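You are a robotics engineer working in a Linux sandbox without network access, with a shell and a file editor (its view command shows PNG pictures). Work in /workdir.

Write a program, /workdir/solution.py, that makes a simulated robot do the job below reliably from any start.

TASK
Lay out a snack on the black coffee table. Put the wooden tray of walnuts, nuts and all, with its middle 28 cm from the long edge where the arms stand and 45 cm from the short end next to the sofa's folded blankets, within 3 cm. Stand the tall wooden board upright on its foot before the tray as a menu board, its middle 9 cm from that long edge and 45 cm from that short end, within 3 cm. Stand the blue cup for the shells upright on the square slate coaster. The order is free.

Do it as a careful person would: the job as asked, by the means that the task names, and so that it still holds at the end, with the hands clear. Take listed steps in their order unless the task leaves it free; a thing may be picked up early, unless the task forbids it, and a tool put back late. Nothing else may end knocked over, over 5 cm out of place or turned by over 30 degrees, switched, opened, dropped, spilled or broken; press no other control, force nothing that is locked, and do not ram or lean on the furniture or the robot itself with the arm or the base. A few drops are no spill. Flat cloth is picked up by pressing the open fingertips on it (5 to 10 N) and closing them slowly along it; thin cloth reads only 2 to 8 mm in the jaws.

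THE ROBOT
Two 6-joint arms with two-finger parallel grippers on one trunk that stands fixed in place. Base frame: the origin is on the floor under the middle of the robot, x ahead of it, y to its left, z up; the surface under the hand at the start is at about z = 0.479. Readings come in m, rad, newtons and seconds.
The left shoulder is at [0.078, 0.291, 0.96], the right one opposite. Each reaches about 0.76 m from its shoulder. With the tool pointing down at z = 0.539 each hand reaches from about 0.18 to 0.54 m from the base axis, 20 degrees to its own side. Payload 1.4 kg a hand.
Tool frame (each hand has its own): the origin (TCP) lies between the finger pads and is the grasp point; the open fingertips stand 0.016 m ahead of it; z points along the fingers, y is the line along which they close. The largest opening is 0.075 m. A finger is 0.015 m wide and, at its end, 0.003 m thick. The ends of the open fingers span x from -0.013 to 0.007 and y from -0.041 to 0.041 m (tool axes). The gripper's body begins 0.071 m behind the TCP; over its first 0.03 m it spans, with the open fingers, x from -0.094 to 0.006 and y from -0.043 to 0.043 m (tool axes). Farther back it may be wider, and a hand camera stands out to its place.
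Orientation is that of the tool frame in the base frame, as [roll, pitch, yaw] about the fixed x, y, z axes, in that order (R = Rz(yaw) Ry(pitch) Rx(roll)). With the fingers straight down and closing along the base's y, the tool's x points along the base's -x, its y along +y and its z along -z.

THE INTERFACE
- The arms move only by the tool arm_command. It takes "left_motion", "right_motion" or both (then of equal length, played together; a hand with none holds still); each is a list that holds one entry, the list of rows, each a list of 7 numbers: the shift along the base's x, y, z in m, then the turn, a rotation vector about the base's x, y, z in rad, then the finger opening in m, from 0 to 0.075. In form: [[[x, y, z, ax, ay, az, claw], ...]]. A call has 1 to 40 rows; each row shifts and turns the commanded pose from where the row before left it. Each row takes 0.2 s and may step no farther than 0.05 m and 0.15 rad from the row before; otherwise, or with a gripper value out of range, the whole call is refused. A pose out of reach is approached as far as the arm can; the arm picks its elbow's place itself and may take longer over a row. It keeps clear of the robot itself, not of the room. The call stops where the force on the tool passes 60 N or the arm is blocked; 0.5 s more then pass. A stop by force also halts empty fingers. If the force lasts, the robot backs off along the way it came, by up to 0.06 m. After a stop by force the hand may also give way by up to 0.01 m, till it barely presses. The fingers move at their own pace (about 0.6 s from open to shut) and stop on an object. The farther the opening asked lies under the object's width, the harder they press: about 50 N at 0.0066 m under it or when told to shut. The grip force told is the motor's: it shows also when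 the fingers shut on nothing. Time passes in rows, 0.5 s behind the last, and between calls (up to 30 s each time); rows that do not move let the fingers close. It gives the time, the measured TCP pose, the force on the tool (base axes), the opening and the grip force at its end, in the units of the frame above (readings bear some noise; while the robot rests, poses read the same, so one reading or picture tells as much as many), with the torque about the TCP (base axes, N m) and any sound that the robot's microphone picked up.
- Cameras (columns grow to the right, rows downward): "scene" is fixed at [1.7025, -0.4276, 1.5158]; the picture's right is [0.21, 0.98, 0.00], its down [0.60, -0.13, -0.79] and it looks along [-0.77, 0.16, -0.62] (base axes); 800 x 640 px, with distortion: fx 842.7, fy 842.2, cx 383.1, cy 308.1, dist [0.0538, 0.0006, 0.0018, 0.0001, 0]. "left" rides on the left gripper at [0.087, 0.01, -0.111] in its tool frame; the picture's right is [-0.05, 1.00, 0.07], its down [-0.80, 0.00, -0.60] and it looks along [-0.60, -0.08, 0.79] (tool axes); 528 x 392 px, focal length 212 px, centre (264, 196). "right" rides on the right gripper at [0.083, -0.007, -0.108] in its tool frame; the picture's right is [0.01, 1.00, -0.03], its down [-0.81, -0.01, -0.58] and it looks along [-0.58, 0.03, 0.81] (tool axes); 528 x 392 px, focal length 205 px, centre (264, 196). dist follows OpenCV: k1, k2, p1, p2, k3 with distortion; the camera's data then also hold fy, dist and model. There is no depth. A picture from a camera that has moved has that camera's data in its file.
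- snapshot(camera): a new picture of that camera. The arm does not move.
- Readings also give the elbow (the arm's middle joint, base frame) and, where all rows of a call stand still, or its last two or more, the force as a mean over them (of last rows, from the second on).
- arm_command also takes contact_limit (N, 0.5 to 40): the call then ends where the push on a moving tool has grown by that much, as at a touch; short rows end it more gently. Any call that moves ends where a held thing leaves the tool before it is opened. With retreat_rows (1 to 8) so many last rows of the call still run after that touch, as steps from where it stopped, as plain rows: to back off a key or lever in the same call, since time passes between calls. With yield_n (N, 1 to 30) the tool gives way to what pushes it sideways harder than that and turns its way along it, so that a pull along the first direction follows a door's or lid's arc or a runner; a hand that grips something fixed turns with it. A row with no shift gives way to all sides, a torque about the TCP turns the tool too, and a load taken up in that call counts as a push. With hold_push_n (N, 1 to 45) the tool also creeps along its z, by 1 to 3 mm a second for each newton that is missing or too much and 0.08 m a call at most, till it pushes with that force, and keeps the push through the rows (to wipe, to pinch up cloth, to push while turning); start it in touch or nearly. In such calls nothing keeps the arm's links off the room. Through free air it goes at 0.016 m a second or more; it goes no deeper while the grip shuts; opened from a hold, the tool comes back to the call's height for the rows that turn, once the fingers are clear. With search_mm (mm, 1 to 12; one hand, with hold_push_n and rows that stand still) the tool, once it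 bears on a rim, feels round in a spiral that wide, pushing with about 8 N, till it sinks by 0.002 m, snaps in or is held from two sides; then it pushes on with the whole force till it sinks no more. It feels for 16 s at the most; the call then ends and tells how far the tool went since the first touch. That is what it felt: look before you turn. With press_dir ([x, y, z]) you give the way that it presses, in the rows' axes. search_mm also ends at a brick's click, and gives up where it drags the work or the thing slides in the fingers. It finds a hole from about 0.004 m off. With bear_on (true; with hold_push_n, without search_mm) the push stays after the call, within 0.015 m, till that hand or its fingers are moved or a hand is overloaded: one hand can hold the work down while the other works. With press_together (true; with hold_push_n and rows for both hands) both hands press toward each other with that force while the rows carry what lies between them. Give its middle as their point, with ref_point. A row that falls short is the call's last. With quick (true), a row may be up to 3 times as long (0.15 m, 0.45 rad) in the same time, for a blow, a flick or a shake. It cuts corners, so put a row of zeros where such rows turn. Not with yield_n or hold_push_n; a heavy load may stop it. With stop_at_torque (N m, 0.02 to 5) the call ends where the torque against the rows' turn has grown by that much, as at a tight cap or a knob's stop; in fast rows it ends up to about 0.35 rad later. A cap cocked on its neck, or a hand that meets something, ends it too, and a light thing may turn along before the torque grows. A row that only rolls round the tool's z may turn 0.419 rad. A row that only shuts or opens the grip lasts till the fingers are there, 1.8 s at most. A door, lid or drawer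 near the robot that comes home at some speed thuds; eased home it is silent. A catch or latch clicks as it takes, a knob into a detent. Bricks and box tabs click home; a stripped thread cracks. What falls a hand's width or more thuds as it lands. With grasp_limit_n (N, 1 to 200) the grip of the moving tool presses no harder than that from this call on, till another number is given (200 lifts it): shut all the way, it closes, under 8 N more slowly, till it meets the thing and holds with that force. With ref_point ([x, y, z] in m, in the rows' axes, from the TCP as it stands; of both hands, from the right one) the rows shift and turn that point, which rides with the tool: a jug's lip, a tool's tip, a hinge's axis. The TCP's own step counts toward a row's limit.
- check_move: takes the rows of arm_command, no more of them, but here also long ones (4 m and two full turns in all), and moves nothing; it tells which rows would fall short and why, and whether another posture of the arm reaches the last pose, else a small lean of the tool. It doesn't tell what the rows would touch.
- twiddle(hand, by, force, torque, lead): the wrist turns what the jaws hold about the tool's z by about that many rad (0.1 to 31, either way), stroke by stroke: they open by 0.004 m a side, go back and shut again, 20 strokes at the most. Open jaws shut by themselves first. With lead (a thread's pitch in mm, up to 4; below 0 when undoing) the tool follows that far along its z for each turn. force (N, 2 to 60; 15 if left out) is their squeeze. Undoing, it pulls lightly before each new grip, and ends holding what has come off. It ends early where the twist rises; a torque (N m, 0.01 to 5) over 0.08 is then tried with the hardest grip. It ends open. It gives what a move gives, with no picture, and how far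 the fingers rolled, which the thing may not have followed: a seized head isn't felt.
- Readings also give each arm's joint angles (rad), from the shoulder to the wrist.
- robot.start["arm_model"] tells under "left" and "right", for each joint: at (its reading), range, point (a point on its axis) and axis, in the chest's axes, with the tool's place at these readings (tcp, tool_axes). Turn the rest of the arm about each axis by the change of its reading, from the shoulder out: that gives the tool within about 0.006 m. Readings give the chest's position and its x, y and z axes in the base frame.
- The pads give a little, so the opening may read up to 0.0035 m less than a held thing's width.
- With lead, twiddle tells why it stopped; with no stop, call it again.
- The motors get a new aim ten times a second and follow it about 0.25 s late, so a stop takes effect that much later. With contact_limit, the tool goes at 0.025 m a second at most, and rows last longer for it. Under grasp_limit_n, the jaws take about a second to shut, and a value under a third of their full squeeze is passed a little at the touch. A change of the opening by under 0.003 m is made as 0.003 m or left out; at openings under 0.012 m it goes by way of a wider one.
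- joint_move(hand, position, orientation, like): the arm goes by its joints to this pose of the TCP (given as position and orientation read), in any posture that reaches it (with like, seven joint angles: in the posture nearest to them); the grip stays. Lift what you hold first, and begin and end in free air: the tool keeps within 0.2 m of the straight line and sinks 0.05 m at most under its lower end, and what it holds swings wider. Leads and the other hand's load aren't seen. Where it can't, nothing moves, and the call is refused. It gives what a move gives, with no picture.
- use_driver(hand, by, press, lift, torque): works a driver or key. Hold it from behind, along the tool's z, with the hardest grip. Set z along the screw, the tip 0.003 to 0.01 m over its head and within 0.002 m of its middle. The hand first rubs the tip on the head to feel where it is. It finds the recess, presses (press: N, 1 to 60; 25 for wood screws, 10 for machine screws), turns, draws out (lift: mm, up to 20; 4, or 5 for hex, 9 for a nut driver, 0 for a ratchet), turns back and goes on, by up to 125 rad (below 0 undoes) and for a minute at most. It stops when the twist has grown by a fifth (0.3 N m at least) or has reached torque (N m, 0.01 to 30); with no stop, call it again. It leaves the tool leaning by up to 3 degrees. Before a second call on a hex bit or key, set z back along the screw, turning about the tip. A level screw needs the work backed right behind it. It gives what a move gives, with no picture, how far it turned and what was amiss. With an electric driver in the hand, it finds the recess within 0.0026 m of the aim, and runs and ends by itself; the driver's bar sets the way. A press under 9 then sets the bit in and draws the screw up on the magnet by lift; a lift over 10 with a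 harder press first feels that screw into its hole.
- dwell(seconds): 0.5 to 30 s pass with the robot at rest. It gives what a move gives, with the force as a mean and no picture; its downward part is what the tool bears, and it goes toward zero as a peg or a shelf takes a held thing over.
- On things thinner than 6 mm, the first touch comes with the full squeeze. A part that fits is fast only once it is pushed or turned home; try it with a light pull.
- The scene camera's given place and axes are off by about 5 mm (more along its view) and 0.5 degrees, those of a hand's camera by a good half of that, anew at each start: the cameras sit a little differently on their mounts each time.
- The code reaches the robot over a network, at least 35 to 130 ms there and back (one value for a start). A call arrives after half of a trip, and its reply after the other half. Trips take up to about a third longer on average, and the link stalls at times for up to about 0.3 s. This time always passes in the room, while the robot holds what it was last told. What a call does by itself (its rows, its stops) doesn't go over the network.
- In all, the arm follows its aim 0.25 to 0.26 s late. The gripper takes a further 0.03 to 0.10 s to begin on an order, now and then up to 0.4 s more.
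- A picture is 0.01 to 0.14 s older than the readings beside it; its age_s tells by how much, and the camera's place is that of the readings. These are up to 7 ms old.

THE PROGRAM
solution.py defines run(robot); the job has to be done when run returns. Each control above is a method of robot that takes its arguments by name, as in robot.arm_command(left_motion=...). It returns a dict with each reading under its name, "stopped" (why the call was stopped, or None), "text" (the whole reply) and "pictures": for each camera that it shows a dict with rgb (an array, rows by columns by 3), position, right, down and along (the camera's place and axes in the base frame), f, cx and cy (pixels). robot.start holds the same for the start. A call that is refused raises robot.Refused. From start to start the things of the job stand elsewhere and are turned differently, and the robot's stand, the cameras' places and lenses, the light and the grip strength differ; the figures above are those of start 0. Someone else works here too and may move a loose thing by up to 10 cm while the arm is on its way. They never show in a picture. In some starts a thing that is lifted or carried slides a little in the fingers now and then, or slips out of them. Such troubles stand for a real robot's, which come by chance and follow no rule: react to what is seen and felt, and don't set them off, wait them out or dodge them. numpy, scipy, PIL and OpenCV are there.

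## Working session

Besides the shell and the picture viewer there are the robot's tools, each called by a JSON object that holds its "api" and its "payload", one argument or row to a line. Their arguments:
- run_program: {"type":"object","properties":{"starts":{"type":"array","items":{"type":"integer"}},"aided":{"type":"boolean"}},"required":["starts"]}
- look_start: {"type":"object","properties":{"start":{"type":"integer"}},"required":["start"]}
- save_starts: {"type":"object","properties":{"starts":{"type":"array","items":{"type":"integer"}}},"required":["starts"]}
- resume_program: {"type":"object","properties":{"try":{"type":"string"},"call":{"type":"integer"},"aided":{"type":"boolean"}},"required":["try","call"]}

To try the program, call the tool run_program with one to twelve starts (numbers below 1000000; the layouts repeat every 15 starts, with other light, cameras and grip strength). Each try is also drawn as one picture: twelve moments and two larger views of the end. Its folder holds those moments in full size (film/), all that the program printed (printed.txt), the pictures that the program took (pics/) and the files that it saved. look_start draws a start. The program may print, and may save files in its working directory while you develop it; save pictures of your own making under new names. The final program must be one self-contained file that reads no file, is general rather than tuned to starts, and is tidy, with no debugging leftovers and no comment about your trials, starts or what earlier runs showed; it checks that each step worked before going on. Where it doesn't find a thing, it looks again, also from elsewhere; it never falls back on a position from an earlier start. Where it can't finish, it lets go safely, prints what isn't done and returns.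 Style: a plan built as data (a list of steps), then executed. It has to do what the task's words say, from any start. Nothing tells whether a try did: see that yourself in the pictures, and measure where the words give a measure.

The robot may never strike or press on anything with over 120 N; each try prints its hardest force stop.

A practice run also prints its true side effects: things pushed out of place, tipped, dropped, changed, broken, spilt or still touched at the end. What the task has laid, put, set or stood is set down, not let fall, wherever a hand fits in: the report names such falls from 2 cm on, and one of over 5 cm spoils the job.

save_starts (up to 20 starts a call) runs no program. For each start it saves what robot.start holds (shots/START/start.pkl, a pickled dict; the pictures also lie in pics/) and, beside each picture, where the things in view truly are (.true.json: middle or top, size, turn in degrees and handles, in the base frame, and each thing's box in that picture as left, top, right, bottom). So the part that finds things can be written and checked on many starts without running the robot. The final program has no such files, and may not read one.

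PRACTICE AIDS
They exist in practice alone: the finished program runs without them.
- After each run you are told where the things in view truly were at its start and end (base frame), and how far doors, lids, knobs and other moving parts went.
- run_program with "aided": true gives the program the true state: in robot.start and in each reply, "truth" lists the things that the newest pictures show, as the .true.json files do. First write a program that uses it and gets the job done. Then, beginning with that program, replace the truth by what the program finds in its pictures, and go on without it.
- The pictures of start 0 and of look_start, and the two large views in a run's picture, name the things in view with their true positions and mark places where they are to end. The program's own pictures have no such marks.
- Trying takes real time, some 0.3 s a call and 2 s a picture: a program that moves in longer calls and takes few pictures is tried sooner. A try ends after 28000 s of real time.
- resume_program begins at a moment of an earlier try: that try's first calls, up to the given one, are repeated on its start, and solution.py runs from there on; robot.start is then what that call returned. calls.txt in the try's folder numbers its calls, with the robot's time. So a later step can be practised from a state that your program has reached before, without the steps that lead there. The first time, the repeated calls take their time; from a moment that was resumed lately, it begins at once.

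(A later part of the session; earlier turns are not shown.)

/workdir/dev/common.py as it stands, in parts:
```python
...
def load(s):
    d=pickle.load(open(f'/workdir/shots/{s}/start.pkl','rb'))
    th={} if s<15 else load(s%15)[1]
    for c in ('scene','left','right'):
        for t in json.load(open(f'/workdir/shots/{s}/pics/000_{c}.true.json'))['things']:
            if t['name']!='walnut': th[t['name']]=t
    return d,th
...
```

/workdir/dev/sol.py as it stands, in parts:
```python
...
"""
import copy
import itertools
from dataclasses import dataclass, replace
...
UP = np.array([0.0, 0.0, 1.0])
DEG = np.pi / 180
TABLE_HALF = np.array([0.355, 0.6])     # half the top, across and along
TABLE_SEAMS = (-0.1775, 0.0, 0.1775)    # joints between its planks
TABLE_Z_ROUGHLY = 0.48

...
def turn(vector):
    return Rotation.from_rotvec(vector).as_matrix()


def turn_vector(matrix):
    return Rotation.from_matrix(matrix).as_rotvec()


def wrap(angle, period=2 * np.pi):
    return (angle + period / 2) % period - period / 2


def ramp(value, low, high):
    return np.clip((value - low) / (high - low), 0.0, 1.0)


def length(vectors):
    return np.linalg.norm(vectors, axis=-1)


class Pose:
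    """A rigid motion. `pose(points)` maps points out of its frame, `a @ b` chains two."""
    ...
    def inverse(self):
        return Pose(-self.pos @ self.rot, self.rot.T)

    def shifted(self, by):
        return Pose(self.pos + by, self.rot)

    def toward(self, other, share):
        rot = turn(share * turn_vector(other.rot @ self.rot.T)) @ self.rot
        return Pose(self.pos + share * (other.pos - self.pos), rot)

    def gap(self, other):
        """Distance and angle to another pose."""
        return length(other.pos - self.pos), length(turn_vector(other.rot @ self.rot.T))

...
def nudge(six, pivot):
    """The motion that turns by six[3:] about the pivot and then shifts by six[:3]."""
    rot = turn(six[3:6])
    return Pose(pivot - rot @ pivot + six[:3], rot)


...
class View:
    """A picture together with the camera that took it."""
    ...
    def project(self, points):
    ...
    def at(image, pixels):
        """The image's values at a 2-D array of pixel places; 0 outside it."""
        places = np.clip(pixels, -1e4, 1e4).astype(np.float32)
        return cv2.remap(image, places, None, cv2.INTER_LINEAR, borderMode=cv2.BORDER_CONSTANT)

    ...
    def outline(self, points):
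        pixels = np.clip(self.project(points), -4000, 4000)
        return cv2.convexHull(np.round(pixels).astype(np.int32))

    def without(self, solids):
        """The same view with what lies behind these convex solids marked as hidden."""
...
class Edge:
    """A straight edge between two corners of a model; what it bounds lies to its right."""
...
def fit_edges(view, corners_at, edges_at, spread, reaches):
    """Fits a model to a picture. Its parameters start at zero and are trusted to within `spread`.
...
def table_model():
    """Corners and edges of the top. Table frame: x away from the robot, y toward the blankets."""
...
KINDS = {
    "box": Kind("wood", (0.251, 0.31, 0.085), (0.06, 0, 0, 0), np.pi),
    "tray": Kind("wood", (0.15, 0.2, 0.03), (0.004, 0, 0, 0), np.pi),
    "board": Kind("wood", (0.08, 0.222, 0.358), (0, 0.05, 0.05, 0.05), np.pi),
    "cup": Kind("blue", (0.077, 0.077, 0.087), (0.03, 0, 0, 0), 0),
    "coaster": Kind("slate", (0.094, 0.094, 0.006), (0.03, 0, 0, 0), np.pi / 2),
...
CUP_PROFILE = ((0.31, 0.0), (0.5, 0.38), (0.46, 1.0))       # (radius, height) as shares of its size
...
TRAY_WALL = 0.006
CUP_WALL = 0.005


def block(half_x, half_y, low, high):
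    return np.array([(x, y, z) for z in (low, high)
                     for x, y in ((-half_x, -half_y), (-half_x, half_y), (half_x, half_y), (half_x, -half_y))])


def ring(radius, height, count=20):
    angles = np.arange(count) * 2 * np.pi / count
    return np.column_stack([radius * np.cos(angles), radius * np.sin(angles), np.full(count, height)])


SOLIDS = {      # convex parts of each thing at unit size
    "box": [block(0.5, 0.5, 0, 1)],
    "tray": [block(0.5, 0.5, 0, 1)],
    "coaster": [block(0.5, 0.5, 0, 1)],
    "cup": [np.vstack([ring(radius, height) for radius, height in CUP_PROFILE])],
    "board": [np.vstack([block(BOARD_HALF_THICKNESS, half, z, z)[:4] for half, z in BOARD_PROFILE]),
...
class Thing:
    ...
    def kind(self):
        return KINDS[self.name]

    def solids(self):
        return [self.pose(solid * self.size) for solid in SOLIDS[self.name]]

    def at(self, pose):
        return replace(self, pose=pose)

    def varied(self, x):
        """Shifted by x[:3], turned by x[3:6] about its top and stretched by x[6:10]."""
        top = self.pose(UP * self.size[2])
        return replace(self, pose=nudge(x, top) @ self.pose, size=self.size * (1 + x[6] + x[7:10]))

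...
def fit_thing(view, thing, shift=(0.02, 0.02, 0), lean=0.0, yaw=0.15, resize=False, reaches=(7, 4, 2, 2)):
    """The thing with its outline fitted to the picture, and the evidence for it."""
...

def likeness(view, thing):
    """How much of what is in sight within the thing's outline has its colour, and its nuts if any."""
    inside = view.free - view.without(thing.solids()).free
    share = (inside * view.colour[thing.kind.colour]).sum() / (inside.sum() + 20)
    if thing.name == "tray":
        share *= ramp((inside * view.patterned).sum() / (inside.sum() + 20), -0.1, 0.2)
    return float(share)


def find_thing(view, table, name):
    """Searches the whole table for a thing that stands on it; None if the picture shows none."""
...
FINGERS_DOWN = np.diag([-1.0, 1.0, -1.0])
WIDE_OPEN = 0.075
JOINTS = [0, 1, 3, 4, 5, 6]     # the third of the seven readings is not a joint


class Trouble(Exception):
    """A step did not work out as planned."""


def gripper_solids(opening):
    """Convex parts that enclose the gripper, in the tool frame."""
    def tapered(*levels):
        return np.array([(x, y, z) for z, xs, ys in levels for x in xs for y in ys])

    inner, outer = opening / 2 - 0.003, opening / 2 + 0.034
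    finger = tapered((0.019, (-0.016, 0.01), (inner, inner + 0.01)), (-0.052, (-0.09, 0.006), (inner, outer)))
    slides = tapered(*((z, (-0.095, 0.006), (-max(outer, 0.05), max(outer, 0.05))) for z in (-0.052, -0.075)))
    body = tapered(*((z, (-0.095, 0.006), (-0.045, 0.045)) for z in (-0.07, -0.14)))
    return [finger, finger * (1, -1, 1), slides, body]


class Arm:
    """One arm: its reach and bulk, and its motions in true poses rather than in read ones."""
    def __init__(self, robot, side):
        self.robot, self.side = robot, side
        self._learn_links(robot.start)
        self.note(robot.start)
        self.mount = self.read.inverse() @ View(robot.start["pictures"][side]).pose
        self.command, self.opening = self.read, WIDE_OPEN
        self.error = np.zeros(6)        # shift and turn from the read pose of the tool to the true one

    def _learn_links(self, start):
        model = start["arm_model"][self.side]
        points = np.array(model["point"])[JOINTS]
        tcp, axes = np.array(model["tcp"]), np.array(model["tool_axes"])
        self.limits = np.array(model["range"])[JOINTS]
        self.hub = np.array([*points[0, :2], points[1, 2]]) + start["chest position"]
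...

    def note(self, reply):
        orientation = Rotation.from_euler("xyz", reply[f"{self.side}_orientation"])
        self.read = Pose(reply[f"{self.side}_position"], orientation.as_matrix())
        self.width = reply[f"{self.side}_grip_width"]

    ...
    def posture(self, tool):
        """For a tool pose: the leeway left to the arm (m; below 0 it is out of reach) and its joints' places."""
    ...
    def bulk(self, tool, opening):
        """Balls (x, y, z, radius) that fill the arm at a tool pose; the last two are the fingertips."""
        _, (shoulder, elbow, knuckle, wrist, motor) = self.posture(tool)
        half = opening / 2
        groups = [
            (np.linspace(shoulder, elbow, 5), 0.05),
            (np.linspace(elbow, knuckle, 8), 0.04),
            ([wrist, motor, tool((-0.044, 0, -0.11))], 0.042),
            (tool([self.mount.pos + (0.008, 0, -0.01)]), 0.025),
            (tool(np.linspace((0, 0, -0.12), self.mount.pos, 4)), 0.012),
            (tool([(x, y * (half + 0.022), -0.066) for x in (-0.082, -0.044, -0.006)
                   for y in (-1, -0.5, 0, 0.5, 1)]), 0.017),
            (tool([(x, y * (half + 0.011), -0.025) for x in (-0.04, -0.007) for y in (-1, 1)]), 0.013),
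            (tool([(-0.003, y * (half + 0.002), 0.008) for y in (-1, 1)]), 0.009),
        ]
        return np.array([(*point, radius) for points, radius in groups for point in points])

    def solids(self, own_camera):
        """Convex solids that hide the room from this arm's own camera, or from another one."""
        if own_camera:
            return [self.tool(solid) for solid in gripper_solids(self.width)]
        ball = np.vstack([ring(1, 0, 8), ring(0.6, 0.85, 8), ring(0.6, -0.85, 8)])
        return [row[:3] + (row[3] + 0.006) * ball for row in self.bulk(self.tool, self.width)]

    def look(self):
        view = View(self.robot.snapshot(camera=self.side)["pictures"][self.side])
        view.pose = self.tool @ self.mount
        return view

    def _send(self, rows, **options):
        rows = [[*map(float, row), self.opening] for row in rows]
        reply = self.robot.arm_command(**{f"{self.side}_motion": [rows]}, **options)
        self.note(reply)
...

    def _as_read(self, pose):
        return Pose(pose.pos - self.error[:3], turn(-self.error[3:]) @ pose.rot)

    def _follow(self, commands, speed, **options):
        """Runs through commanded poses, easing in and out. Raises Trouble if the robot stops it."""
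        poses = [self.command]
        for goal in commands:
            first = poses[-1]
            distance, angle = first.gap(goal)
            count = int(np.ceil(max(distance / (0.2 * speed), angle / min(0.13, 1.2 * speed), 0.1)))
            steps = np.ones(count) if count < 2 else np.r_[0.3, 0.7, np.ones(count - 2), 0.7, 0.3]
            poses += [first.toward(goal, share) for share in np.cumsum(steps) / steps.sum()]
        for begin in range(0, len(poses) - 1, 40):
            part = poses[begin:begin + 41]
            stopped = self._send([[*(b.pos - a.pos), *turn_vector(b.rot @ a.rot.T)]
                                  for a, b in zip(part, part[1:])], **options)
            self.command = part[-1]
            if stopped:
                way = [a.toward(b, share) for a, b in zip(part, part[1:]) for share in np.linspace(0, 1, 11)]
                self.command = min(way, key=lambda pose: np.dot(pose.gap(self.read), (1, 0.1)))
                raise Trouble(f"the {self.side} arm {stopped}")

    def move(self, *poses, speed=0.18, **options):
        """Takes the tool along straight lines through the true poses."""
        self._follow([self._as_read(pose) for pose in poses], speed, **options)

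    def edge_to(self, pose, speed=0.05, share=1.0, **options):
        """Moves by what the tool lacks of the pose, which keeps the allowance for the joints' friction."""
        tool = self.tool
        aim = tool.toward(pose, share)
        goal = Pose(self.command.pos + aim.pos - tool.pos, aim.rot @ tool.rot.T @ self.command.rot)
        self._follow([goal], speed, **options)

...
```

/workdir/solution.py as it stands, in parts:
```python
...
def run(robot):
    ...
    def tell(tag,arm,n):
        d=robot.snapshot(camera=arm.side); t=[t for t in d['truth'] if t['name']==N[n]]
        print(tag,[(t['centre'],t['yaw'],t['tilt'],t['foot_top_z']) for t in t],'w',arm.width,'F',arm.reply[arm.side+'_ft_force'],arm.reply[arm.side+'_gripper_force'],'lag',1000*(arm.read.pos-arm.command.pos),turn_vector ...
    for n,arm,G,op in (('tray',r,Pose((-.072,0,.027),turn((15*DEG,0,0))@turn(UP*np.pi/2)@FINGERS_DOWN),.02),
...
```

View /workdir/view/a.png

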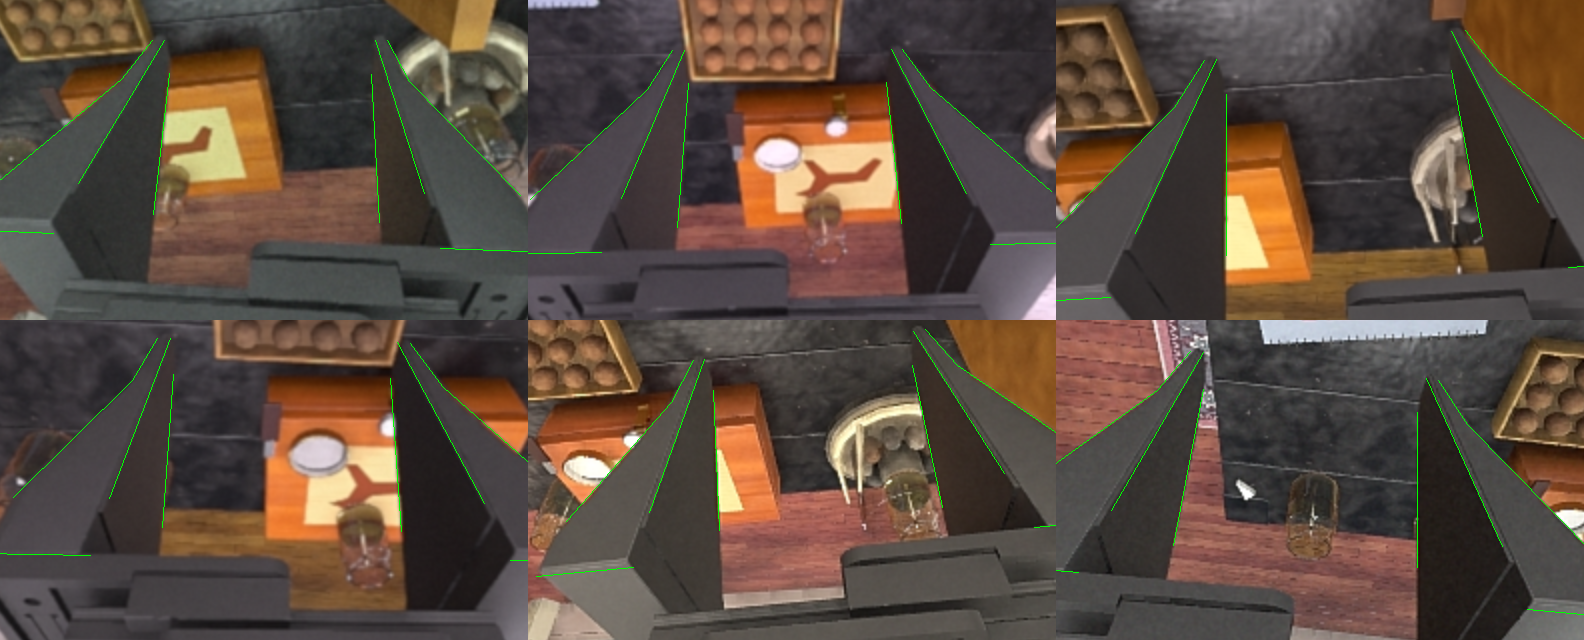

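```bash
cd /workdir/dev; python3 - <<'E'
s=open('p4_arm.py').read()
s=s.replace('''JOINTS = [0, 1, 3, 4, 5, 6]     # the third of the seven readings is not a joint
''','''JOINTS = [0, 1, 3, 4, 5, 6]             # the third of the seven readings is not a joint
STIFFNESS = (80.0, 80.0, 25.0, 25.0)    # N m per rad: shoulder, elbow, wrist pitch, wrist yaw
TRAVEL_HEIGHT = TABLE_Z_ROUGHLY + 0.48  # above everything on the table
PARKING_BEARING = 65 * DEG
FINGER_CORNERS = np.array([(5, 0, 14), (12, 0, -55), (5, 4, 14), (7.6, 6, -12), (12, 19, -55),
                           (-8, 0, 12), (-36, 0, -30), (12, 20, -67), (12, 0, -67)]) / 1000
FINGER_EDGES = ((0, 1), (2, 3), (3, 4), (5, 6), (7, 8))
''')
s=s.replace('''def gripper_solids(''','''def pointing(heading, pitch):
    """Tool axes with the fingers down, the camera behind the heading and the tips swung ahead by pitch."""
    return turn(UP * heading) @ turn((0, -pitch, 0)) @ FINGERS_DOWN


def gripper_solids(''')
s=s.replace('''    inner, outer = opening / 2 - 0.003, opening / 2 + 0.034
    finger = tapered((0.019, (-0.016, 0.01), (inner, inner + 0.01)), (-0.052, (-0.09, 0.006), (inner, outer)))
    slides = tapered(*((z, (-0.095, 0.006), (-max(outer, 0.05), max(outer, 0.05))) for z in (-0.052, -0.075)))
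''','''    inner, outer = opening / 2 - 0.0015, opening / 2 + 0.022
    finger = tapered((0.017, (-0.012, 0.007), (inner, inner + 0.006)), (-0.06, (-0.07, 0.014), (inner, outer)))
    slides = tapered(*((z, (-0.095, 0.014), (-max(outer, 0.046), max(outer, 0.046))) for z in (-0.062, -0.08)))
''')
s=s.replace('''        self.mount = self.read.inverse() @ View(robot.start["pictures"][side]).pose
        self.command, self.opening = self.read, WIDE_OPEN
        self.error = np.zeros(6)        # shift and turn from the read pose of the tool to the true one
''','''        self.command, self.opening = self.read, WIDE_OPEN
        self.error = np.zeros(6)        # shift and turn from the read pose of the tool to the true one
        self.load, self.load_at = 0.0, np.zeros(3)      # weight carried, and where in the tool frame
        view = View(robot.start["pictures"][side])
        self.mount = self.read.inverse() @ view.pose
        self.mount_places = []
        self._aim_camera(view)
''')
s=s.replace('''    def note(self''','''    def _aim_camera(self, view):
        """Corrects the camera's place on the hand by where the picture shows the fingers."""
        finger = FINGER_CORNERS + (0, self.width / 2, 0)
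        corners = np.vstack([finger, finger * (1, -1, 1)])
        edges = [Edge(a + first, b + first, "crease") for first in (0, len(finger)) for a, b in FINGER_EDGES]
        shift, evidence, _ = fit_edges(view.moved(self.mount @ view.pose.inverse()), lambda x: corners - x,
                                       lambda x: edges, [0.003] * 3, (10, 5, 3, 2))
        if evidence > 0.25:
            self.mount_places.append(self.mount.pos + shift)
            self.mount = Pose(np.median(self.mount_places, axis=0), self.mount.rot)

    def note(self''')
s=s.replace('''(half + 0.022), -0.066) for x in (-0.082, -0.044, -0.006)
                   for y in (-1, -0.5, 0, 0.5, 1)]), 0.017)''','''max(half + 0.012, 0.033), -0.076) for x in (-0.084, -0.044, -0.002)
                   for y in (-1, -0.5, 0, 0.5, 1)]), 0.016)''').replace('''(half + 0.011), -0.025) for x in (-0.04, -0.007) for y in (-1, 1)]), 0.013)''','''(half + 0.005), -0.035) for x in (-0.032, 0) for y in (-1, 1)]), 0.011)''')
s=s.replace('''        view.pose = self.tool @ self.mount
        return view

    def _send(self, rows, **options):
        rows = [[*map(float, row), self.opening] for row in rows]
''','''        if not self.load and len(self.mount_places) < 7:
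            self._aim_camera(view)
        view.pose = self.tool @ self.mount
        return view.without(self.solids(own_camera=True))

    def sag(self, tool):
        """Shift and turn of the tool for each newton that it carries."""
        _, (shoulder, elbow, knuckle, wrist, motor) = self.posture(tool)
        across = np.cross(UP, shoulder - self.hub)
        sag = np.zeros(6)
        for joint, axis, stiffness in zip((shoulder, elbow, knuckle, wrist), [across] * 3 + [motor - wrist], STIFFNESS):
            axis = axis / length(axis)
            give = axis * (np.cross(tool(self.load_at) - joint, -UP) @ axis) / stiffness
            sag += np.r_[np.cross(give, tool.pos - joint), give]
        return sag

    def _send(self, rows, openings=None, **options):
        openings = [self.opening] * len(rows) if openings is None else openings
        rows = [[*map(float, row), float(opening)] for row, opening in zip(rows, openings)]
''')
a=s.index('    def _as_read'); b=s.index('    def _follow')
s=s[:a]+'''    def _command_for(self, pose):
        read = nudge(-self.error, pose.pos) @ pose
        return nudge(-self.load * self.sag(read), read.pos) @ read

'''+s[b:]
a=s.index('    def move(self')
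s=s[:a]+'''    def move(self, *poses, speed=0.2, **options):
        """Takes the tool along straight lines through the true poses."""
        self._follow([self._command_for(pose) for pose in poses], speed, **options)

    def edge_to(self, pose, speed=0.05, share=1.0, **options):
        """Moves by what the tool lacks of the pose, which keeps the allowance for the joints' friction."""
        tool = self.tool
        aim = tool.toward(pose, share)
        goal = Pose(self.command.pos + aim.pos - tool.pos, aim.rot @ tool.rot.T @ self.command.rot)
        self._follow([goal], speed, **options)

    def settle(self, pose, within, tries=3):
        for _ in range(tries):
            miss = (pose.pos - self.tool.pos) * (1, 1, 0.5)
            if length(miss) < within and self.tool.gap(pose)[1] < 1.2 * DEG:
                return
            if self.command.gap(self._command_for(self.tool))[0] > 0.04:
                raise Trouble(f"the {self.side} arm falls short of its aim")
            self.edge_to(pose, share=0.75)

    def grip(self, opening):
        """Opens or shuts the fingers a little at a time."""
        count = int(np.clip(abs(opening - self.width) / 0.005, 1, 8))
        openings = np.r_[np.linspace(self.width, opening, count + 1)[1:], opening, opening]
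        self.opening = opening
        openings = np.clip(openings[(openings > 0.012) | (openings == opening)], 0, WIDE_OPEN)
        self._send(np.zeros((len(openings), 6)), openings)

    def bearing(self, tool):
        way = tool.pos - self.hub
        return np.arctan2(way[1], way[0])

    def aloft(self, bearing):
        """The pose in which the hand travels at this bearing from the shoulder."""
        place = self.hub[:2] + 0.37 * np.array([np.cos(bearing), np.sin(bearing)])
        return Pose((*place, TRAVEL_HEIGHT), pointing(bearing, 20 * DEG))

    def swing(self, bearing, *then):
        """Draws the hand up, swings it round to the bearing and goes on through further poses."""
        first = self.bearing(self.tool)
        bearings = np.linspace(first, bearing, 2 + int(abs(bearing - first) / (60 * DEG)))
        self.move(*map(self.aloft, bearings), *then)

    def rise(self, height):
        if self.tool.pos[2] < height:
            self.move(Pose((*self.tool.pos[:2], height), self.tool.rot), speed=0.08)

    def park(self):
        bearing = PARKING_BEARING * np.sign(self.hub[1])
        if self.tool.gap(self.aloft(bearing))[0] > 0.05:
            self.swing(bearing)


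'''
open('p4_arm.py','w').write(s)

s=open('p3_things.py').read()
s=s.replace('''    def varied(self''','''    def distance(self, points):
        """How far the points lie outside it."""
        local = self.pose.inverse()(points)
        nearest = np.inf
        for solid in SOLIDS[self.name]:
            half = solid.max(0) * self.size * (1, 1, 0.5)
            beyond = abs(local - UP * half) - half
            if not self.kind.period:
                beyond = np.stack([length(local[..., :2]) - half[0], beyond[..., 2]], -1)
            nearest = np.minimum(nearest, length(np.maximum(beyond, 0)) + np.minimum(beyond.max(-1), 0))
        return nearest

    def footprint(self):
        """Points round its outline as seen from above, in its own frame."""
        if not self.kind.period:
            return ring(self.size[0] / 2, 0, 12)
        rectangles = [block(*(solid.max(0) * self.size)[:2], 0, 0)[:4] for solid in SOLIDS[self.name]]
        return np.vstack([np.linspace(a, b, 1 + int(length(b - a) / 0.018), endpoint=False)
                          for corners in rectangles for a, b in zip(corners, np.roll(corners, -1, 0))])

    def varied(self''')
s=s.replace('''def likeness(view, thing):''','''def share_in_sight(view, thing):
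    inside = np.zeros_like(view.free)
    for solid in thing.solids():
        cv2.fillConvexPoly(inside, view.outline(solid), 1.0)
    return float((inside * view.free).sum() / (inside.sum() + 1))


def likeness(view, thing):''')
s+='''def find_nuts(view, tray):
    """The places of the walnuts in the tray's frame, from a close picture of it."""
    cell = 0.002
    us, vs = (np.arange(-half, half, cell) for half in tray.size[:2] / 2 - TRAY_WALL - NUT_RADIUS + 0.004)
    places = np.stack([*np.meshgrid(us, vs, indexing="ij"), np.full((len(us), len(vs)), NUT_RADIUS + 0.005)], -1)
    centres = tray.pose(places)
    sight = centres - view.pose.pos
    aside = np.cross(sight, view.pose.rot[:, 0])
    axes = [way / length(way)[..., None] for way in (aside, np.cross(sight, aside))]
    roundness = 0
    for cos, sin, _ in ring(1, 0, 24):
        tones = np.array([view.at(view.tone, view.project(centres + radius * (cos * axes[0] + sin * axes[1])))
                          for radius in NUT_RADIUS + np.arange(-3, 4) * 0.0008])
        step = length(tones[2:] - tones[:-2]).max(0)
        roundness = roundness + step / (step + 0.6) / 24
    nuts = []
    while roundness.max() > 0.35 and len(nuts) < 16:
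        nuts.append(places.reshape(-1, 3)[roundness.argmax()])
        find_nuts.dbg = getattr(find_nuts, 'dbg', [])[:len(nuts) - 1] + [roundness.max()] #DBG
        roundness[length(places - nuts[-1]) < 1.6 * NUT_RADIUS] = 0
    return np.reshape(nuts, (-1, 3))


'''
s=s.replace("CUP_WALL = 0.005\n","CUP_WALL = 0.005\nNUT_RADIUS = 0.016\n")
open('p3_things.py','w').write(s)
E
cat > p5_room.py <<'E'
# ---------------------------------------------------------------- what is where

class Room:
    """The table and the things on it as last seen, in the frame of the levelled scene camera."""

    def __init__(self, robot, arms):
        self.robot, self.arms = robot, arms
        self.table, self.levelling = None, Pose()
        self.things = {}
        self.sizes = {}

    def others(self, *names):
        return [thing for name, thing in self.things.items() if name not in names]

    def alone(self, view, name):
        """The view without the things that could hide or be taken for the named one."""
        return view.without([solid for thing in self.others(name, "coaster") for solid in thing.solids()])

    def overview(self):
        view = View(self.robot.snapshot(camera="scene")["pictures"]["scene"]).moved(self.levelling)
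        return view.without([solid for arm in self.arms for solid in arm.solids(own_camera=False)])

    def find_table(self):
        """Looks for the table, if need be again with an arm drawn elsewhere."""
        for arm in (None, None, *self.arms):
            if arm:
                arm.swing(100 * DEG * np.sign(arm.hub[1]))
            view = self.overview()
            found = find_table(view)
            if found:
                self.table, levelled = found
                self.levelling = levelled.pose @ view.pose.inverse()
                return self.review(levelled, measure=True)
        raise Trouble("the table is not to be seen")

    def review(self, view, measure=False, held=None):
        """Checks that each thing is where it was and searches for those that are not."""
        for thing in self.others(held):
            own = self.alone(view, thing.name)
            if share_in_sight(own, thing) < 0.3:
                continue
            seen = fit_thing(own, thing)
            if seen.evidence < min(0.33, 0.7 * thing.evidence):
                dbg('lost', thing.name, seen.evidence, thing.evidence) #DBG
                del self.things[thing.name]
            elif measure or seen.pose.gap(thing.pose)[0] > 0.008:
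                self.things[thing.name] = thing.at(seen.pose)
        self.search(view)

    def search(self, view):
        for name in KINDS:
            if name not in self.things:
                thing = find_thing(self.alone(view, name), self.table, name)
                if thing:
                    thing = replace(thing, size=self.sizes.setdefault(name, thing.size))
                    self.things[name] = fit_thing(self.alone(view, name), thing)
                    dbg('found', name, self.table.inverse()(thing.pose.pos) * 1000, thing.size * 1000, thing.evidence) #DBG

    def survey(self, needed):
        """With the arms out of the way, measures everything; the hands look for what is missing."""
        for arm in self.arms:
            arm.park()
        self.review(self.overview(), measure=True)
        for arm, bearing in itertools.product(self.arms, (-25 * DEG, 10 * DEG)):
            if all(name in self.things for name in needed):
                return
            bearing *= np.sign(arm.hub[1])
            arm.swing(bearing, Pose(arm.aloft(bearing).pos, pointing(bearing, 0)))
            self.search(self.locate(arm))
            arm.park()
            self.search(self.overview())
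        self.expect(needed)

    def expect(self, names):
        for name in names:
            if name not in self.things:
                raise Trouble(f"the {name} is not to be seen standing on the table")

    def locate(self, arm, held=None, roughly_known=False):
        """Finds where the hand truly is from its picture of the table, and gives that picture."""
        view, tool = arm.look(), arm.tool
        around = view.without(self.things[held].solids()) if held else view
        marks = [thing for thing in self.others(held)
                 if (view.pose.inverse()(np.vstack(thing.solids()))[:, 2] > 0.01).all()]
        table_corners, table_edges = table_model()
        groups = [self.table(table_corners)] + [np.vstack(thing.solids()) for thing in marks]
        corners, firsts = np.vstack(groups), np.cumsum([len(group) for group in groups])

        def edges_at(x):
            moved = view.moved(nudge(x, tool.pos))
            return table_edges + [edge for thing, first in zip(marks, firsts) for edge in thing.edges(moved, first)]

        searches = [(8, 4, 2, 2)] if roughly_known else [(30, 20, 12, 6, 3, 2), (16, 10, 6, 3, 2)]
        spread = [0.004] * 3 + [0.02] * 3 if roughly_known else [0.008] * 3 + [0.06] * 3
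        x, evidence, _ = max((fit_edges(around, lambda x: nudge(x, tool.pos).inverse()(corners), edges_at, spread, reaches)
                              for reaches in searches), key=lambda fit: fit[1])
        true = nudge(x, tool.pos) @ tool
        error = np.r_[true.pos - arm.read.pos, turn_vector(true.rot @ arm.read.rot.T)]
        dbg('  loc', error[:3] * 1000, error[3:] / DEG, evidence) #DBG
        if evidence > 0.17 and length(error[:3]) < 0.05 and length(error[3:]) < 12 * DEG:
            arm.error = error
            view.pose = arm.tool @ arm.mount
        dbg_view('loc', view, self) #DBG
        return view


E
cat > p6_plan.py <<'E'
# ---------------------------------------------------------------- planning a transfer

@dataclass(frozen=True)
class Handling:
    opening: float      # of the fingers on the way in and out
    widths: tuple       # the openings that a sound hold may read
    weight: float       # roughly, in N
    depth: float        # of the grasp point under the thing's top


HANDLING = {
    "tray": Handling(0.021, (0.002, 0.012), 5.0, 0.004),
    "cup": Handling(0.034, (0.002, 0.018), 3.0, 0.008),
    "board": Handling(0.065, (0.012, 0.03), 9.0, 0.024),
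}
HOVER = 0.09            # from where the hand takes its first look
CARRY_HEIGHT = 0.018
REGRASP_COST = 6.0


@dataclass
class Grasp:
    arm: Arm
    pose: Pose          # of the tool, in the thing's frame
    cost: float


def grasp_poses(thing):
    """Ways to pinch the thing from above: (tool pose in its frame, cost)."""
    height = thing.size[2] - HANDLING[thing.name].depth

    def pinch(heading, aside, back, pitch, lean=0.0):
        place = turn(UP * heading) @ (-back, aside, height)
        return Pose(place, turn(UP * heading) @ turn((lean, 0, 0)) @ pointing(0, pitch * DEG))

    if thing.name == "tray":
        for quarter, side, pitch in itertools.product(range(4), (-1, 1), (-8, 2, 12, 20, 26, 32)):
            rim = (thing.size[1 - quarter % 2] - TRAY_WALL) / 2
            yield pinch(quarter * np.pi / 2, side * rim, 0.003, pitch), 4 * (1 - quarter % 2) + ((pitch - 12) / 20) ** 2
    elif thing.name == "cup":
        rim = CUP_PROFILE[-1][0] * thing.size[0] - CUP_WALL + 0.001
        for heading, side in itertools.product(np.arange(0, 360, 20) * DEG, (-1, 1)):
            yield pinch(heading, side * rim, 0.004, 14, side * 3 * DEG), 0.0
    else:
        for heading, pitch in itertools.product((-np.pi / 2, np.pi / 2), (-8, 2, 12, 22, 32, 42)):
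            yield pinch(heading, 0, 0.003, pitch), ((pitch - 12) / 20) ** 2


def crowding(clearance, wanted, needed):
    """A cost that rises as the clearance falls below what is wanted; endless below what is needed."""
    return np.inf if clearance < needed else 3 * ramp(clearance, wanted, needed) ** 2


class Planner:
    """Chooses the hand, the grasp, the place and the path for moving one thing."""

    def __init__(self, room, name, ignoring=None):
        self.room, self.thing = room, room.things[name]
        self.obstacles = room.others(name, ignoring)
        self.opening = HANDLING[name].opening

    def arm_cost(self, arm, tool):
        leeway, _ = arm.posture(tool)
        cost = crowding(leeway, 0.06, 0.008)
        if cost == np.inf:
            return cost
        balls = arm.bulk(tool, self.opening)
        gaps = [(balls[:-2, 2] - balls[:-2, 3]).min() - self.room.table.pos[2]]
        for thing in self.obstacles:
            if thing.name == "box":     # small things lie on its lid and stick out
                thing = replace(thing, size=thing.size + (0.04, 0.02, 0.02))
            if thing.name != "coaster":
                gaps.append((thing.distance(balls[:, :3]) - balls[:, 3]).min())
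        return cost + crowding(min(gaps), 0.035, 0.004)

    def grasp_cost(self, grasp, place):
        """The cost of having the hand at the thing in this place, and of its way there."""
        arm, tool = grasp.arm, place @ grasp.pose
        cost = self.arm_cost(arm, tool)
        if cost < np.inf:
            hover, aloft = tool.shifted(UP * HOVER), arm.aloft(arm.bearing(tool))
            cost += 0.3 * sum(self.arm_cost(arm, hover.toward(aloft, share)) for share in (0, 0.3, 0.6))
            cost += 0.1 * hover.gap(aloft)[1] ** 2
        return cost

    def place_cost(self, place):
        points = place(self.thing.footprint()) + UP * 0.003
        gaps = [thing.distance(points).min() for thing in self.obstacles
                if thing.pose.pos[2] + thing.size[2] > place.pos[2] + 0.003]
        return crowding(min(gaps, default=1.0), 0.022, 0.002)

    def stopovers(self, goal):
        """Places on the way at which the thing could change hands."""
        table = self.room.table
        first, last = table.inverse() @ self.thing.pose, table.inverse() @ goal
        for u, share in itertools.product((-0.2, -0.16, -0.12), (0.3, 0.5, 0.65, 0.8, 0.95)):
            v = first.pos[1] + share * (last.pos[1] - first.pos[1])
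            yield table @ Pose.level(u, v, 0, first.yaw + wrap(last.yaw - first.yaw, np.pi)), 0.0

    def transfer(self, goals, may_stop_over=True):
        """The best grasp for the way to one of the (pose, cost) goals.

        Gives the grasp, the place to go to and whether that is only a stopover; or None.
        """
        grasps = [Grasp(arm, pose, cost) for arm in self.room.arms for pose, cost in grasp_poses(self.thing)]
        own = np.array([grasp.cost for grasp in grasps])

        def costs(places, among):
            table = np.full((len(places), len(grasps)), np.inf)
            for row, (place, cost) in zip(table, places):
                cost += self.place_cost(place)
                if cost < np.inf:
                    row[among] = [cost + self.grasp_cost(grasps[k], place) for k in np.flatnonzero(among)]
            return table

        taking = own + [self.grasp_cost(grasp, self.thing.pose) for grasp in grasps]
        leaving = costs(goals, own < np.inf)
        direct = taking + leaving
        goal, k = np.unravel_index(direct.argmin(), direct.shape)
        dbg('direct', direct.min(), grasps[k].arm.side, goals[goal][1]) #DBG
        if may_stop_over and direct.min() > REGRASP_COST:
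            finishing = own + leaving.min(0)
            stopovers = list(self.stopovers(goals[0][0]))
            pausing = costs(stopovers, np.minimum(taking, finishing) < np.inf)
            total = (taking + pausing).min(1) + (finishing + pausing).min(1) + REGRASP_COST
            dbg('stopover', total.min()) #DBG
            if total.min() < direct.min():
                stop = total.argmin()
                return grasps[(taking + pausing[stop]).argmin()], stopovers[stop][0], True
        return (grasps[k], goals[goal][0], False) if direct.min() < np.inf else None

    def path(self, arm, grasp_pose, goal):
        """Level poses at carrying height from the thing's place to the goal: into a lane, along it, and out."""
        table = self.room.table
        first, last = (np.array([*pose.pos[:2], pose.yaw])
                       for pose in (table.inverse() @ self.thing.pose, table.inverse() @ goal))
        bearings = [arm.bearing(pose @ grasp_pose) for pose in (self.thing.pose, goal)]
        rolls = [wrap((pose @ grasp_pose).yaw + np.pi - bearing) for pose, bearing in zip((self.thing.pose, goal), bearings)]
        swing = np.diff(rolls)[0] + np.diff(bearings)[0]        # the way round that the wrist can go
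        last[2] = first[2] + swing + wrap(last[2] - first[2] - swing)

        routes = []
        for lane, detour, share, early in itertools.product((first[0], last[0], *np.arange(-0.28, -0.09, 0.02)),
                                                            (0, -0.05, 0.05, 0.1), (0, 0.5, 0.8, 1), (0, 1)):
            entry = first[1] + detour
            routes.append([first, (lane, entry, (first, last)[early][2]),
                           (lane, entry + share * (last[1] - entry), last[2]), last])
        routes = np.array(routes)
        legs = length(np.diff(routes, axis=1) * (1, 1, 0.1))
        u, v, yaw = np.moveaxis(np.linspace(routes[:, :-1], routes[:, 1:], 10, axis=2), -1, 0)[..., None]
        x, y, _ = self.thing.footprint().T
        points = np.stack(np.broadcast_arrays(u + x * np.cos(yaw) - y * np.sin(yaw),
                                              v + x * np.sin(yaw) + y * np.cos(yaw), 0.003), -1)
        risk = ramp(points[..., 1].max(-1), TABLE_HALF[1] - 0.02, TABLE_HALF[1] + 0.08) ** 2
        risk += ramp(points[..., 0].max(-1), 0.0, 0.12) ** 2
        for thing in self.obstacles:
            near = (3 * ramp(thing.distance(table(points)).min(-1), 0.04, -0.08)) ** 2
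            risk += near * (0.01 if thing.name == "coaster" else 1.0)
        costs = (legs * (1 + 30 * risk.mean(-1)) + 0.01 * (legs > 0)).sum(1)

        def poses(route):
            return [table @ Pose.level(u, v, CARRY_HEIGHT + (goal.pos[2] - table.pos[2]) / 2, yaw) for u, v, yaw in route]

        def full_cost(k):
            on_the_way = np.linspace(routes[k, :-1], routes[k, 1:], 3)[1:].reshape(-1, 3)
            return costs[k] + 0.02 * sum(min(self.arm_cost(arm, pose @ grasp_pose), 50) for pose in poses(on_the_way))

        best = min(np.argsort(costs)[:30], key=full_cost)
        dbg('route', np.round(routes[best] * (1000, 1000, 1 / DEG)).tolist(), costs[best], full_cost(best)) #DBG
        return poses(routes[best, 1:][np.r_[legs[best, :2] > 0.005, True]])


E
cat > p7_do.py <<'E'
# ---------------------------------------------------------------- carrying a transfer out

class Transfer:
    """One hand takes one thing, carries it low over the table and sets it down."""

    def __init__(self, room, name, grasp):
        self.room, self.name, self.handling = room, name, HANDLING[name]
        self.arm, self.grasp = grasp.arm, grasp.pose

    @property
    def thing(self):
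        return self.room.things[self.name]

    def run(self, place, onto=None):
        """Takes the thing to the place, which moves with the thing named by `onto`."""
        if onto:
            offset = place.pos - self.room.things[onto].pose.pos

        def goal():
            if not onto:
                return place
            self.room.expect([onto])
            return Pose(self.room.things[onto].pose.pos + offset, place.rot)

        try:
            self.approach()
            self.take()
            self.carry(goal)
            self.set_down(goal())
        finally:
            self.withdraw()

    def sight(self, roughly_known):
        """Measures the standing thing from the hand, and gives the picture."""
        expected = self.thing
        view = self.room.locate(self.arm, roughly_known=roughly_known)
        seen = fit_thing(view, expected, shift=(0.01, 0.01, 0.001), reaches=(20, 12, 6, 3, 2))
        dbg('  sight', (seen.pose.pos - expected.pose.pos) * 1000, seen.evidence); dbg_view('sight', view, self.room, seen) #DBG
        if seen.evidence < 0.27 or seen.pose.gap(expected.pose)[0] > 0.025:
            raise Trouble(f"the {self.name} is not under the hand")
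        self.room.things[self.name] = expected.at(seen.pose)
        return view

    def approach(self):
        arm, room, planned = self.arm, self.room, dict(self.room.things)
        hover = (self.thing.pose @ self.grasp).shifted(UP * HOVER)
        arm.opening = self.handling.opening
        arm.swing(arm.bearing(hover), hover)
        room.review(room.overview())
        room.expect([self.name])
        for name, thing in planned.items():
            if name in room.things and room.things[name].pose.gap(thing.pose)[0] > 0.02:
                raise Trouble(f"the {name} has been moved")
        room.things[self.name] = planned[self.name]
        view = self.sight(roughly_known=False)
        if self.name == "tray":
            self.avoid_nuts(find_nuts(view, self.thing))

        above = UP * (self.handling.depth + 0.025)
        arm.edge_to((self.thing.pose @ self.grasp).shifted(above + UP * 0.012), speed=0.07)
        self.sight(roughly_known=True)
        aim = self.thing.pose @ self.grasp
        arm.edge_to(aim.shifted(above))
        arm.settle(aim.shifted(above), within=0.0025)

    def avoid_nuts(self, nuts):
        """Slides the grasp along the rim to where the inner finger has the most room."""
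        closing = self.grasp.rot[:, 1]
        along = np.cross(UP, closing)
        finger = self.grasp((-0.003, -np.sign(self.grasp.pos @ closing) * 0.012, 0.006))

        def merit(shift):
            places = finger + np.outer(shift + np.array([-0.008, 0, 0.008]), along)
            return length((nuts[:, None] - places)[..., :2]).min(initial=NUT_RADIUS + 0.008) - 0.25 * abs(shift)

        shift = max(np.arange(-0.026, 0.027, 0.002), key=merit)
        dbg('  nuts', len(nuts), shift, merit(shift) * 1000, np.array(find_nuts.dbg) * 100) #DBG
        self.grasp = self.grasp.shifted(shift * along)

    def take(self):
        arm, aim = self.arm, self.thing.pose @ self.grasp
        arm.edge_to(aim, contact_limit=22)
        if arm.tool.pos[2] - aim.pos[2] > 0.003:
            arm.edge_to(aim, contact_limit=22)
        dbg('  miss', (arm.tool.pos - aim.pos) * 1000) #DBG
        if arm.tool.pos[2] - aim.pos[2] > 0.007:
            raise Trouble(f"the fingers do not get down on the {self.name}")
        arm.grip(0.0)
        dbg_truth('shut', self) #DBG
        self.check_hold()

        # The fingers centre the wall between them; along it the hold is where they closed.
        miss = self.grasp.inverse()(self.thing.pose.inverse()(arm.tool.pos))
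        self.grasp = self.grasp @ Pose(miss * (1, 0, 1))
        lifted = (self.thing.pose @ self.grasp).shifted(UP * CARRY_HEIGHT)
        arm.load_at = self.grasp.inverse()(UP * self.thing.size[2] / 2)
        arm.load = self.handling.weight
        for _ in range(3):
            arm.move(lifted, speed=0.04)
            lack = lifted.pos[2] - arm.tool.pos[2]
            dbg('  lift', arm.load, (arm.tool.pos - lifted.pos) * 1000, turn_vector(arm.tool.rot @ lifted.rot.T) / DEG) #DBG
            if abs(lack) < 0.005:
                break
            arm.load = float(np.clip(arm.load - 0.7 * lack / arm.sag(lifted)[2], 0.5, 2 * self.handling.weight + 3))

    def check_hold(self):
        low, high = self.handling.widths
        if not low < self.arm.width < high:
            raise Trouble(f"the fingers do not hold the {self.name}")

    def follow_hand(self):
        self.room.things[self.name] = self.thing.at(self.arm.tool @ self.grasp.inverse())

    def watch(self):
        """Measures where the hand is and how the thing sits in the fingers."""
        room, arm = self.room, self.arm
        self.check_hold()
        self.follow_hand()
        overview = room.overview()
        room.review(overview, held=self.name)
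        close = room.locate(arm, held=self.name, roughly_known=True)
        self.follow_hand()
        views = [(close, (16, 10, 5, 3, 2))]
        if self.name == "board":
            views.append((room.alone(overview, self.name), (8, 4, 2, 2)))
        for view, reaches in views:
            seen = fit_thing(view, self.thing, shift=(0.003,) * 3, lean=0.06, yaw=0.05, reaches=reaches)
            dbg('  held', (seen.pose.pos - self.thing.pose.pos) * 1000, turn_vector(seen.pose.rot @ self.thing.pose.rot.T) / DEG, seen.evidence); dbg_view('held', view, room, seen) #DBG
            if seen.evidence > 0.27:
                self.grasp = seen.pose.inverse() @ arm.tool
                self.follow_hand()
        dbg_truth('watch', self) #DBG

    def carry(self, goal):
        """Goes toward the goal a stretch at a time, looking again after each."""
        arm = self.arm
        for _ in range(12):
            self.watch()
            pose, end = self.thing.pose, goal()
            if length((pose.pos - end.pos)[:2]) < 0.015 and abs(wrap(pose.yaw - end.yaw)) < 8 * DEG:
                return
            path = Planner(self.room, self.name).path(arm, self.grasp, end)
            level = Pose.level(*pose.pos[:2], path[0].pos[2], pose.yaw)
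            if pose.tilt > 4 * DEG or abs(pose.pos[2] - level.pos[2]) > 0.009:
                arm.settle(level @ self.grasp, within=0.005, tries=2)
            distance, angle = level.gap(path[0])
            share = min(1.0, 1 / np.ceil(max(distance / 0.2, angle / (60 * DEG), 0.1)))
            arm.glide([level.toward(path[0], share * part) @ self.grasp for part in np.linspace(0, 1, 7)[1:]], speed=0.06)
        raise Trouble(f"the {self.name} does not get to its place")

    def set_down(self, place):
        """Lowers the thing, hands its weight over to what is under it and feels that it is borne."""
        arm, aim = self.arm, place @ self.grasp
        arm.edge_to(aim.shifted(UP * 0.008), speed=0.03)
        arm.settle(aim.shifted(UP * 0.007), within=0.003)
        dbg_truth('low', self) #DBG
        arm.edge_to(aim, speed=0.02)
        arm.load = 0.0
        arm.move(aim.shifted(-UP * 0.003), speed=0.03)
        for _ in range(6):
            height = arm.tool.pos[2]
            arm.edge_to(Pose((*arm.tool.pos[:2], height - 0.004), arm.tool.rot), speed=0.02)
            dbg('  feel', (arm.tool.pos - aim.pos) * 1000, (height - arm.tool.pos[2]) * 1000, arm.reply[arm.side + '_ft_force']) #DBG
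            if height - arm.tool.pos[2] < 0.002:
                break
        arm.move(Pose(arm.tool.pos - UP * 0.002, aim.rot), speed=0.03)
        dbg_truth('set', self) #DBG
        self.follow_hand()
        arm.grip(self.handling.opening)

    def withdraw(self):
        """Leaves the thing standing, wherever it has got to, and takes the hand away."""
        arm, table = self.arm, self.room.table
        if not arm.opening:
            self.follow_hand()
            if arm.load and arm.width > self.handling.widths[0]:
                with contextlib.suppress(Trouble):
                    self.set_down(Pose.level(*self.thing.pose.pos[:2], table.pos[2], self.thing.pose.yaw))
            arm.load = 0.0
            arm.grip(self.handling.opening)
        if self.name in self.room.things:
            pose = self.thing.pose
            self.room.things[self.name] = self.thing.at(self.room.standing(self.name, pose))
        arm.rise(table.pos[2] + self.room.sizes[self.name][2] + HOVER)
        dbg_truth('free', self) #DBG
        arm.park()


# ---------------------------------------------------------------- the job

@dataclass(frozen=True)
class Step:
    """Where one thing is to stand: on another one, or by its middle's distances from the table's edges."""
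    name: str
    onto: str = None
    from_edge: float = 0.0      # the long edge where the arms stand
    from_end: float = 0.0       # the short end next to the blankets
    turns: tuple = ((0, 0.0),)  # (degrees against the table, cost)
    within: float = 0.022
    leeway: float = 0.012       # by how much the aim may give way to reach and to neighbours

    @property
    def needs(self):
        return [name for name in (self.name, self.onto) if name]

    def middle(self, room):
        if self.onto:
            base = room.things[self.onto]
            return base.pose(UP * base.size[2])
        u, v = TABLE_HALF + LEG_OVERHANG
        return room.table((self.from_edge - u, v - self.from_end, 0))

    def goals(self, room):
        """The (pose, cost) pairs that would do, the best first."""
        middle, thing = self.middle(room), room.things[self.name]
        yaw = room.table.yaw if thing.kind.period else thing.pose.yaw
        shifts = [(np.zeros(3), 0.0)]
        if not self.onto:
            shifts += [(room.table.rot @ shift, 1.0) for shift in ring(self.leeway, 0, 8)]
        return [(Pose.level(*(middle + shift), yaw + degrees * DEG), cost + extra)
                for shift, extra in shifts for degrees, cost in self.turns]

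    def miss(self, room):
        return length((room.things[self.name].pose.pos - self.middle(room))[:2])

    def done(self, room):
        return all(name in room.things for name in self.needs) and self.miss(room) < self.within


def either_way(*turns):
    return tuple((degrees + half, cost) for degrees, cost in turns for half in (0, 180))


PLAN = [
    Step("tray", from_edge=0.28, from_end=0.45, turns=either_way((0, 0), (-10, 2), (10, 2))),
    Step("cup", onto="coaster", within=0.016, turns=((0, 0), (-30, 0.3), (30, 0.3), (-60, 1), (60, 1))),
    Step("board", from_edge=0.09, from_end=0.45, turns=either_way((0, 0), (-30, 5), (30, 5), (-60, 8), (60, 8))),
]
OUT_OF_THE_WAY = [      # for a thing that blocks the step of another
    Step("board", from_edge=0.15, from_end=0.13, turns=either_way((90, 0), (0, 1)), leeway=0.04),
    Step("cup", from_edge=0.08, from_end=0.82, turns=((0, 0), (-40, 0.3), (40, 0.3)), leeway=0.02),
]
ATTEMPTS = 7
ROUNDS = 3


def next_transfer(room, step, may_stop_over):
    """What to move next for the step: (step served, grasp, place, whether it is only a stopover)."""
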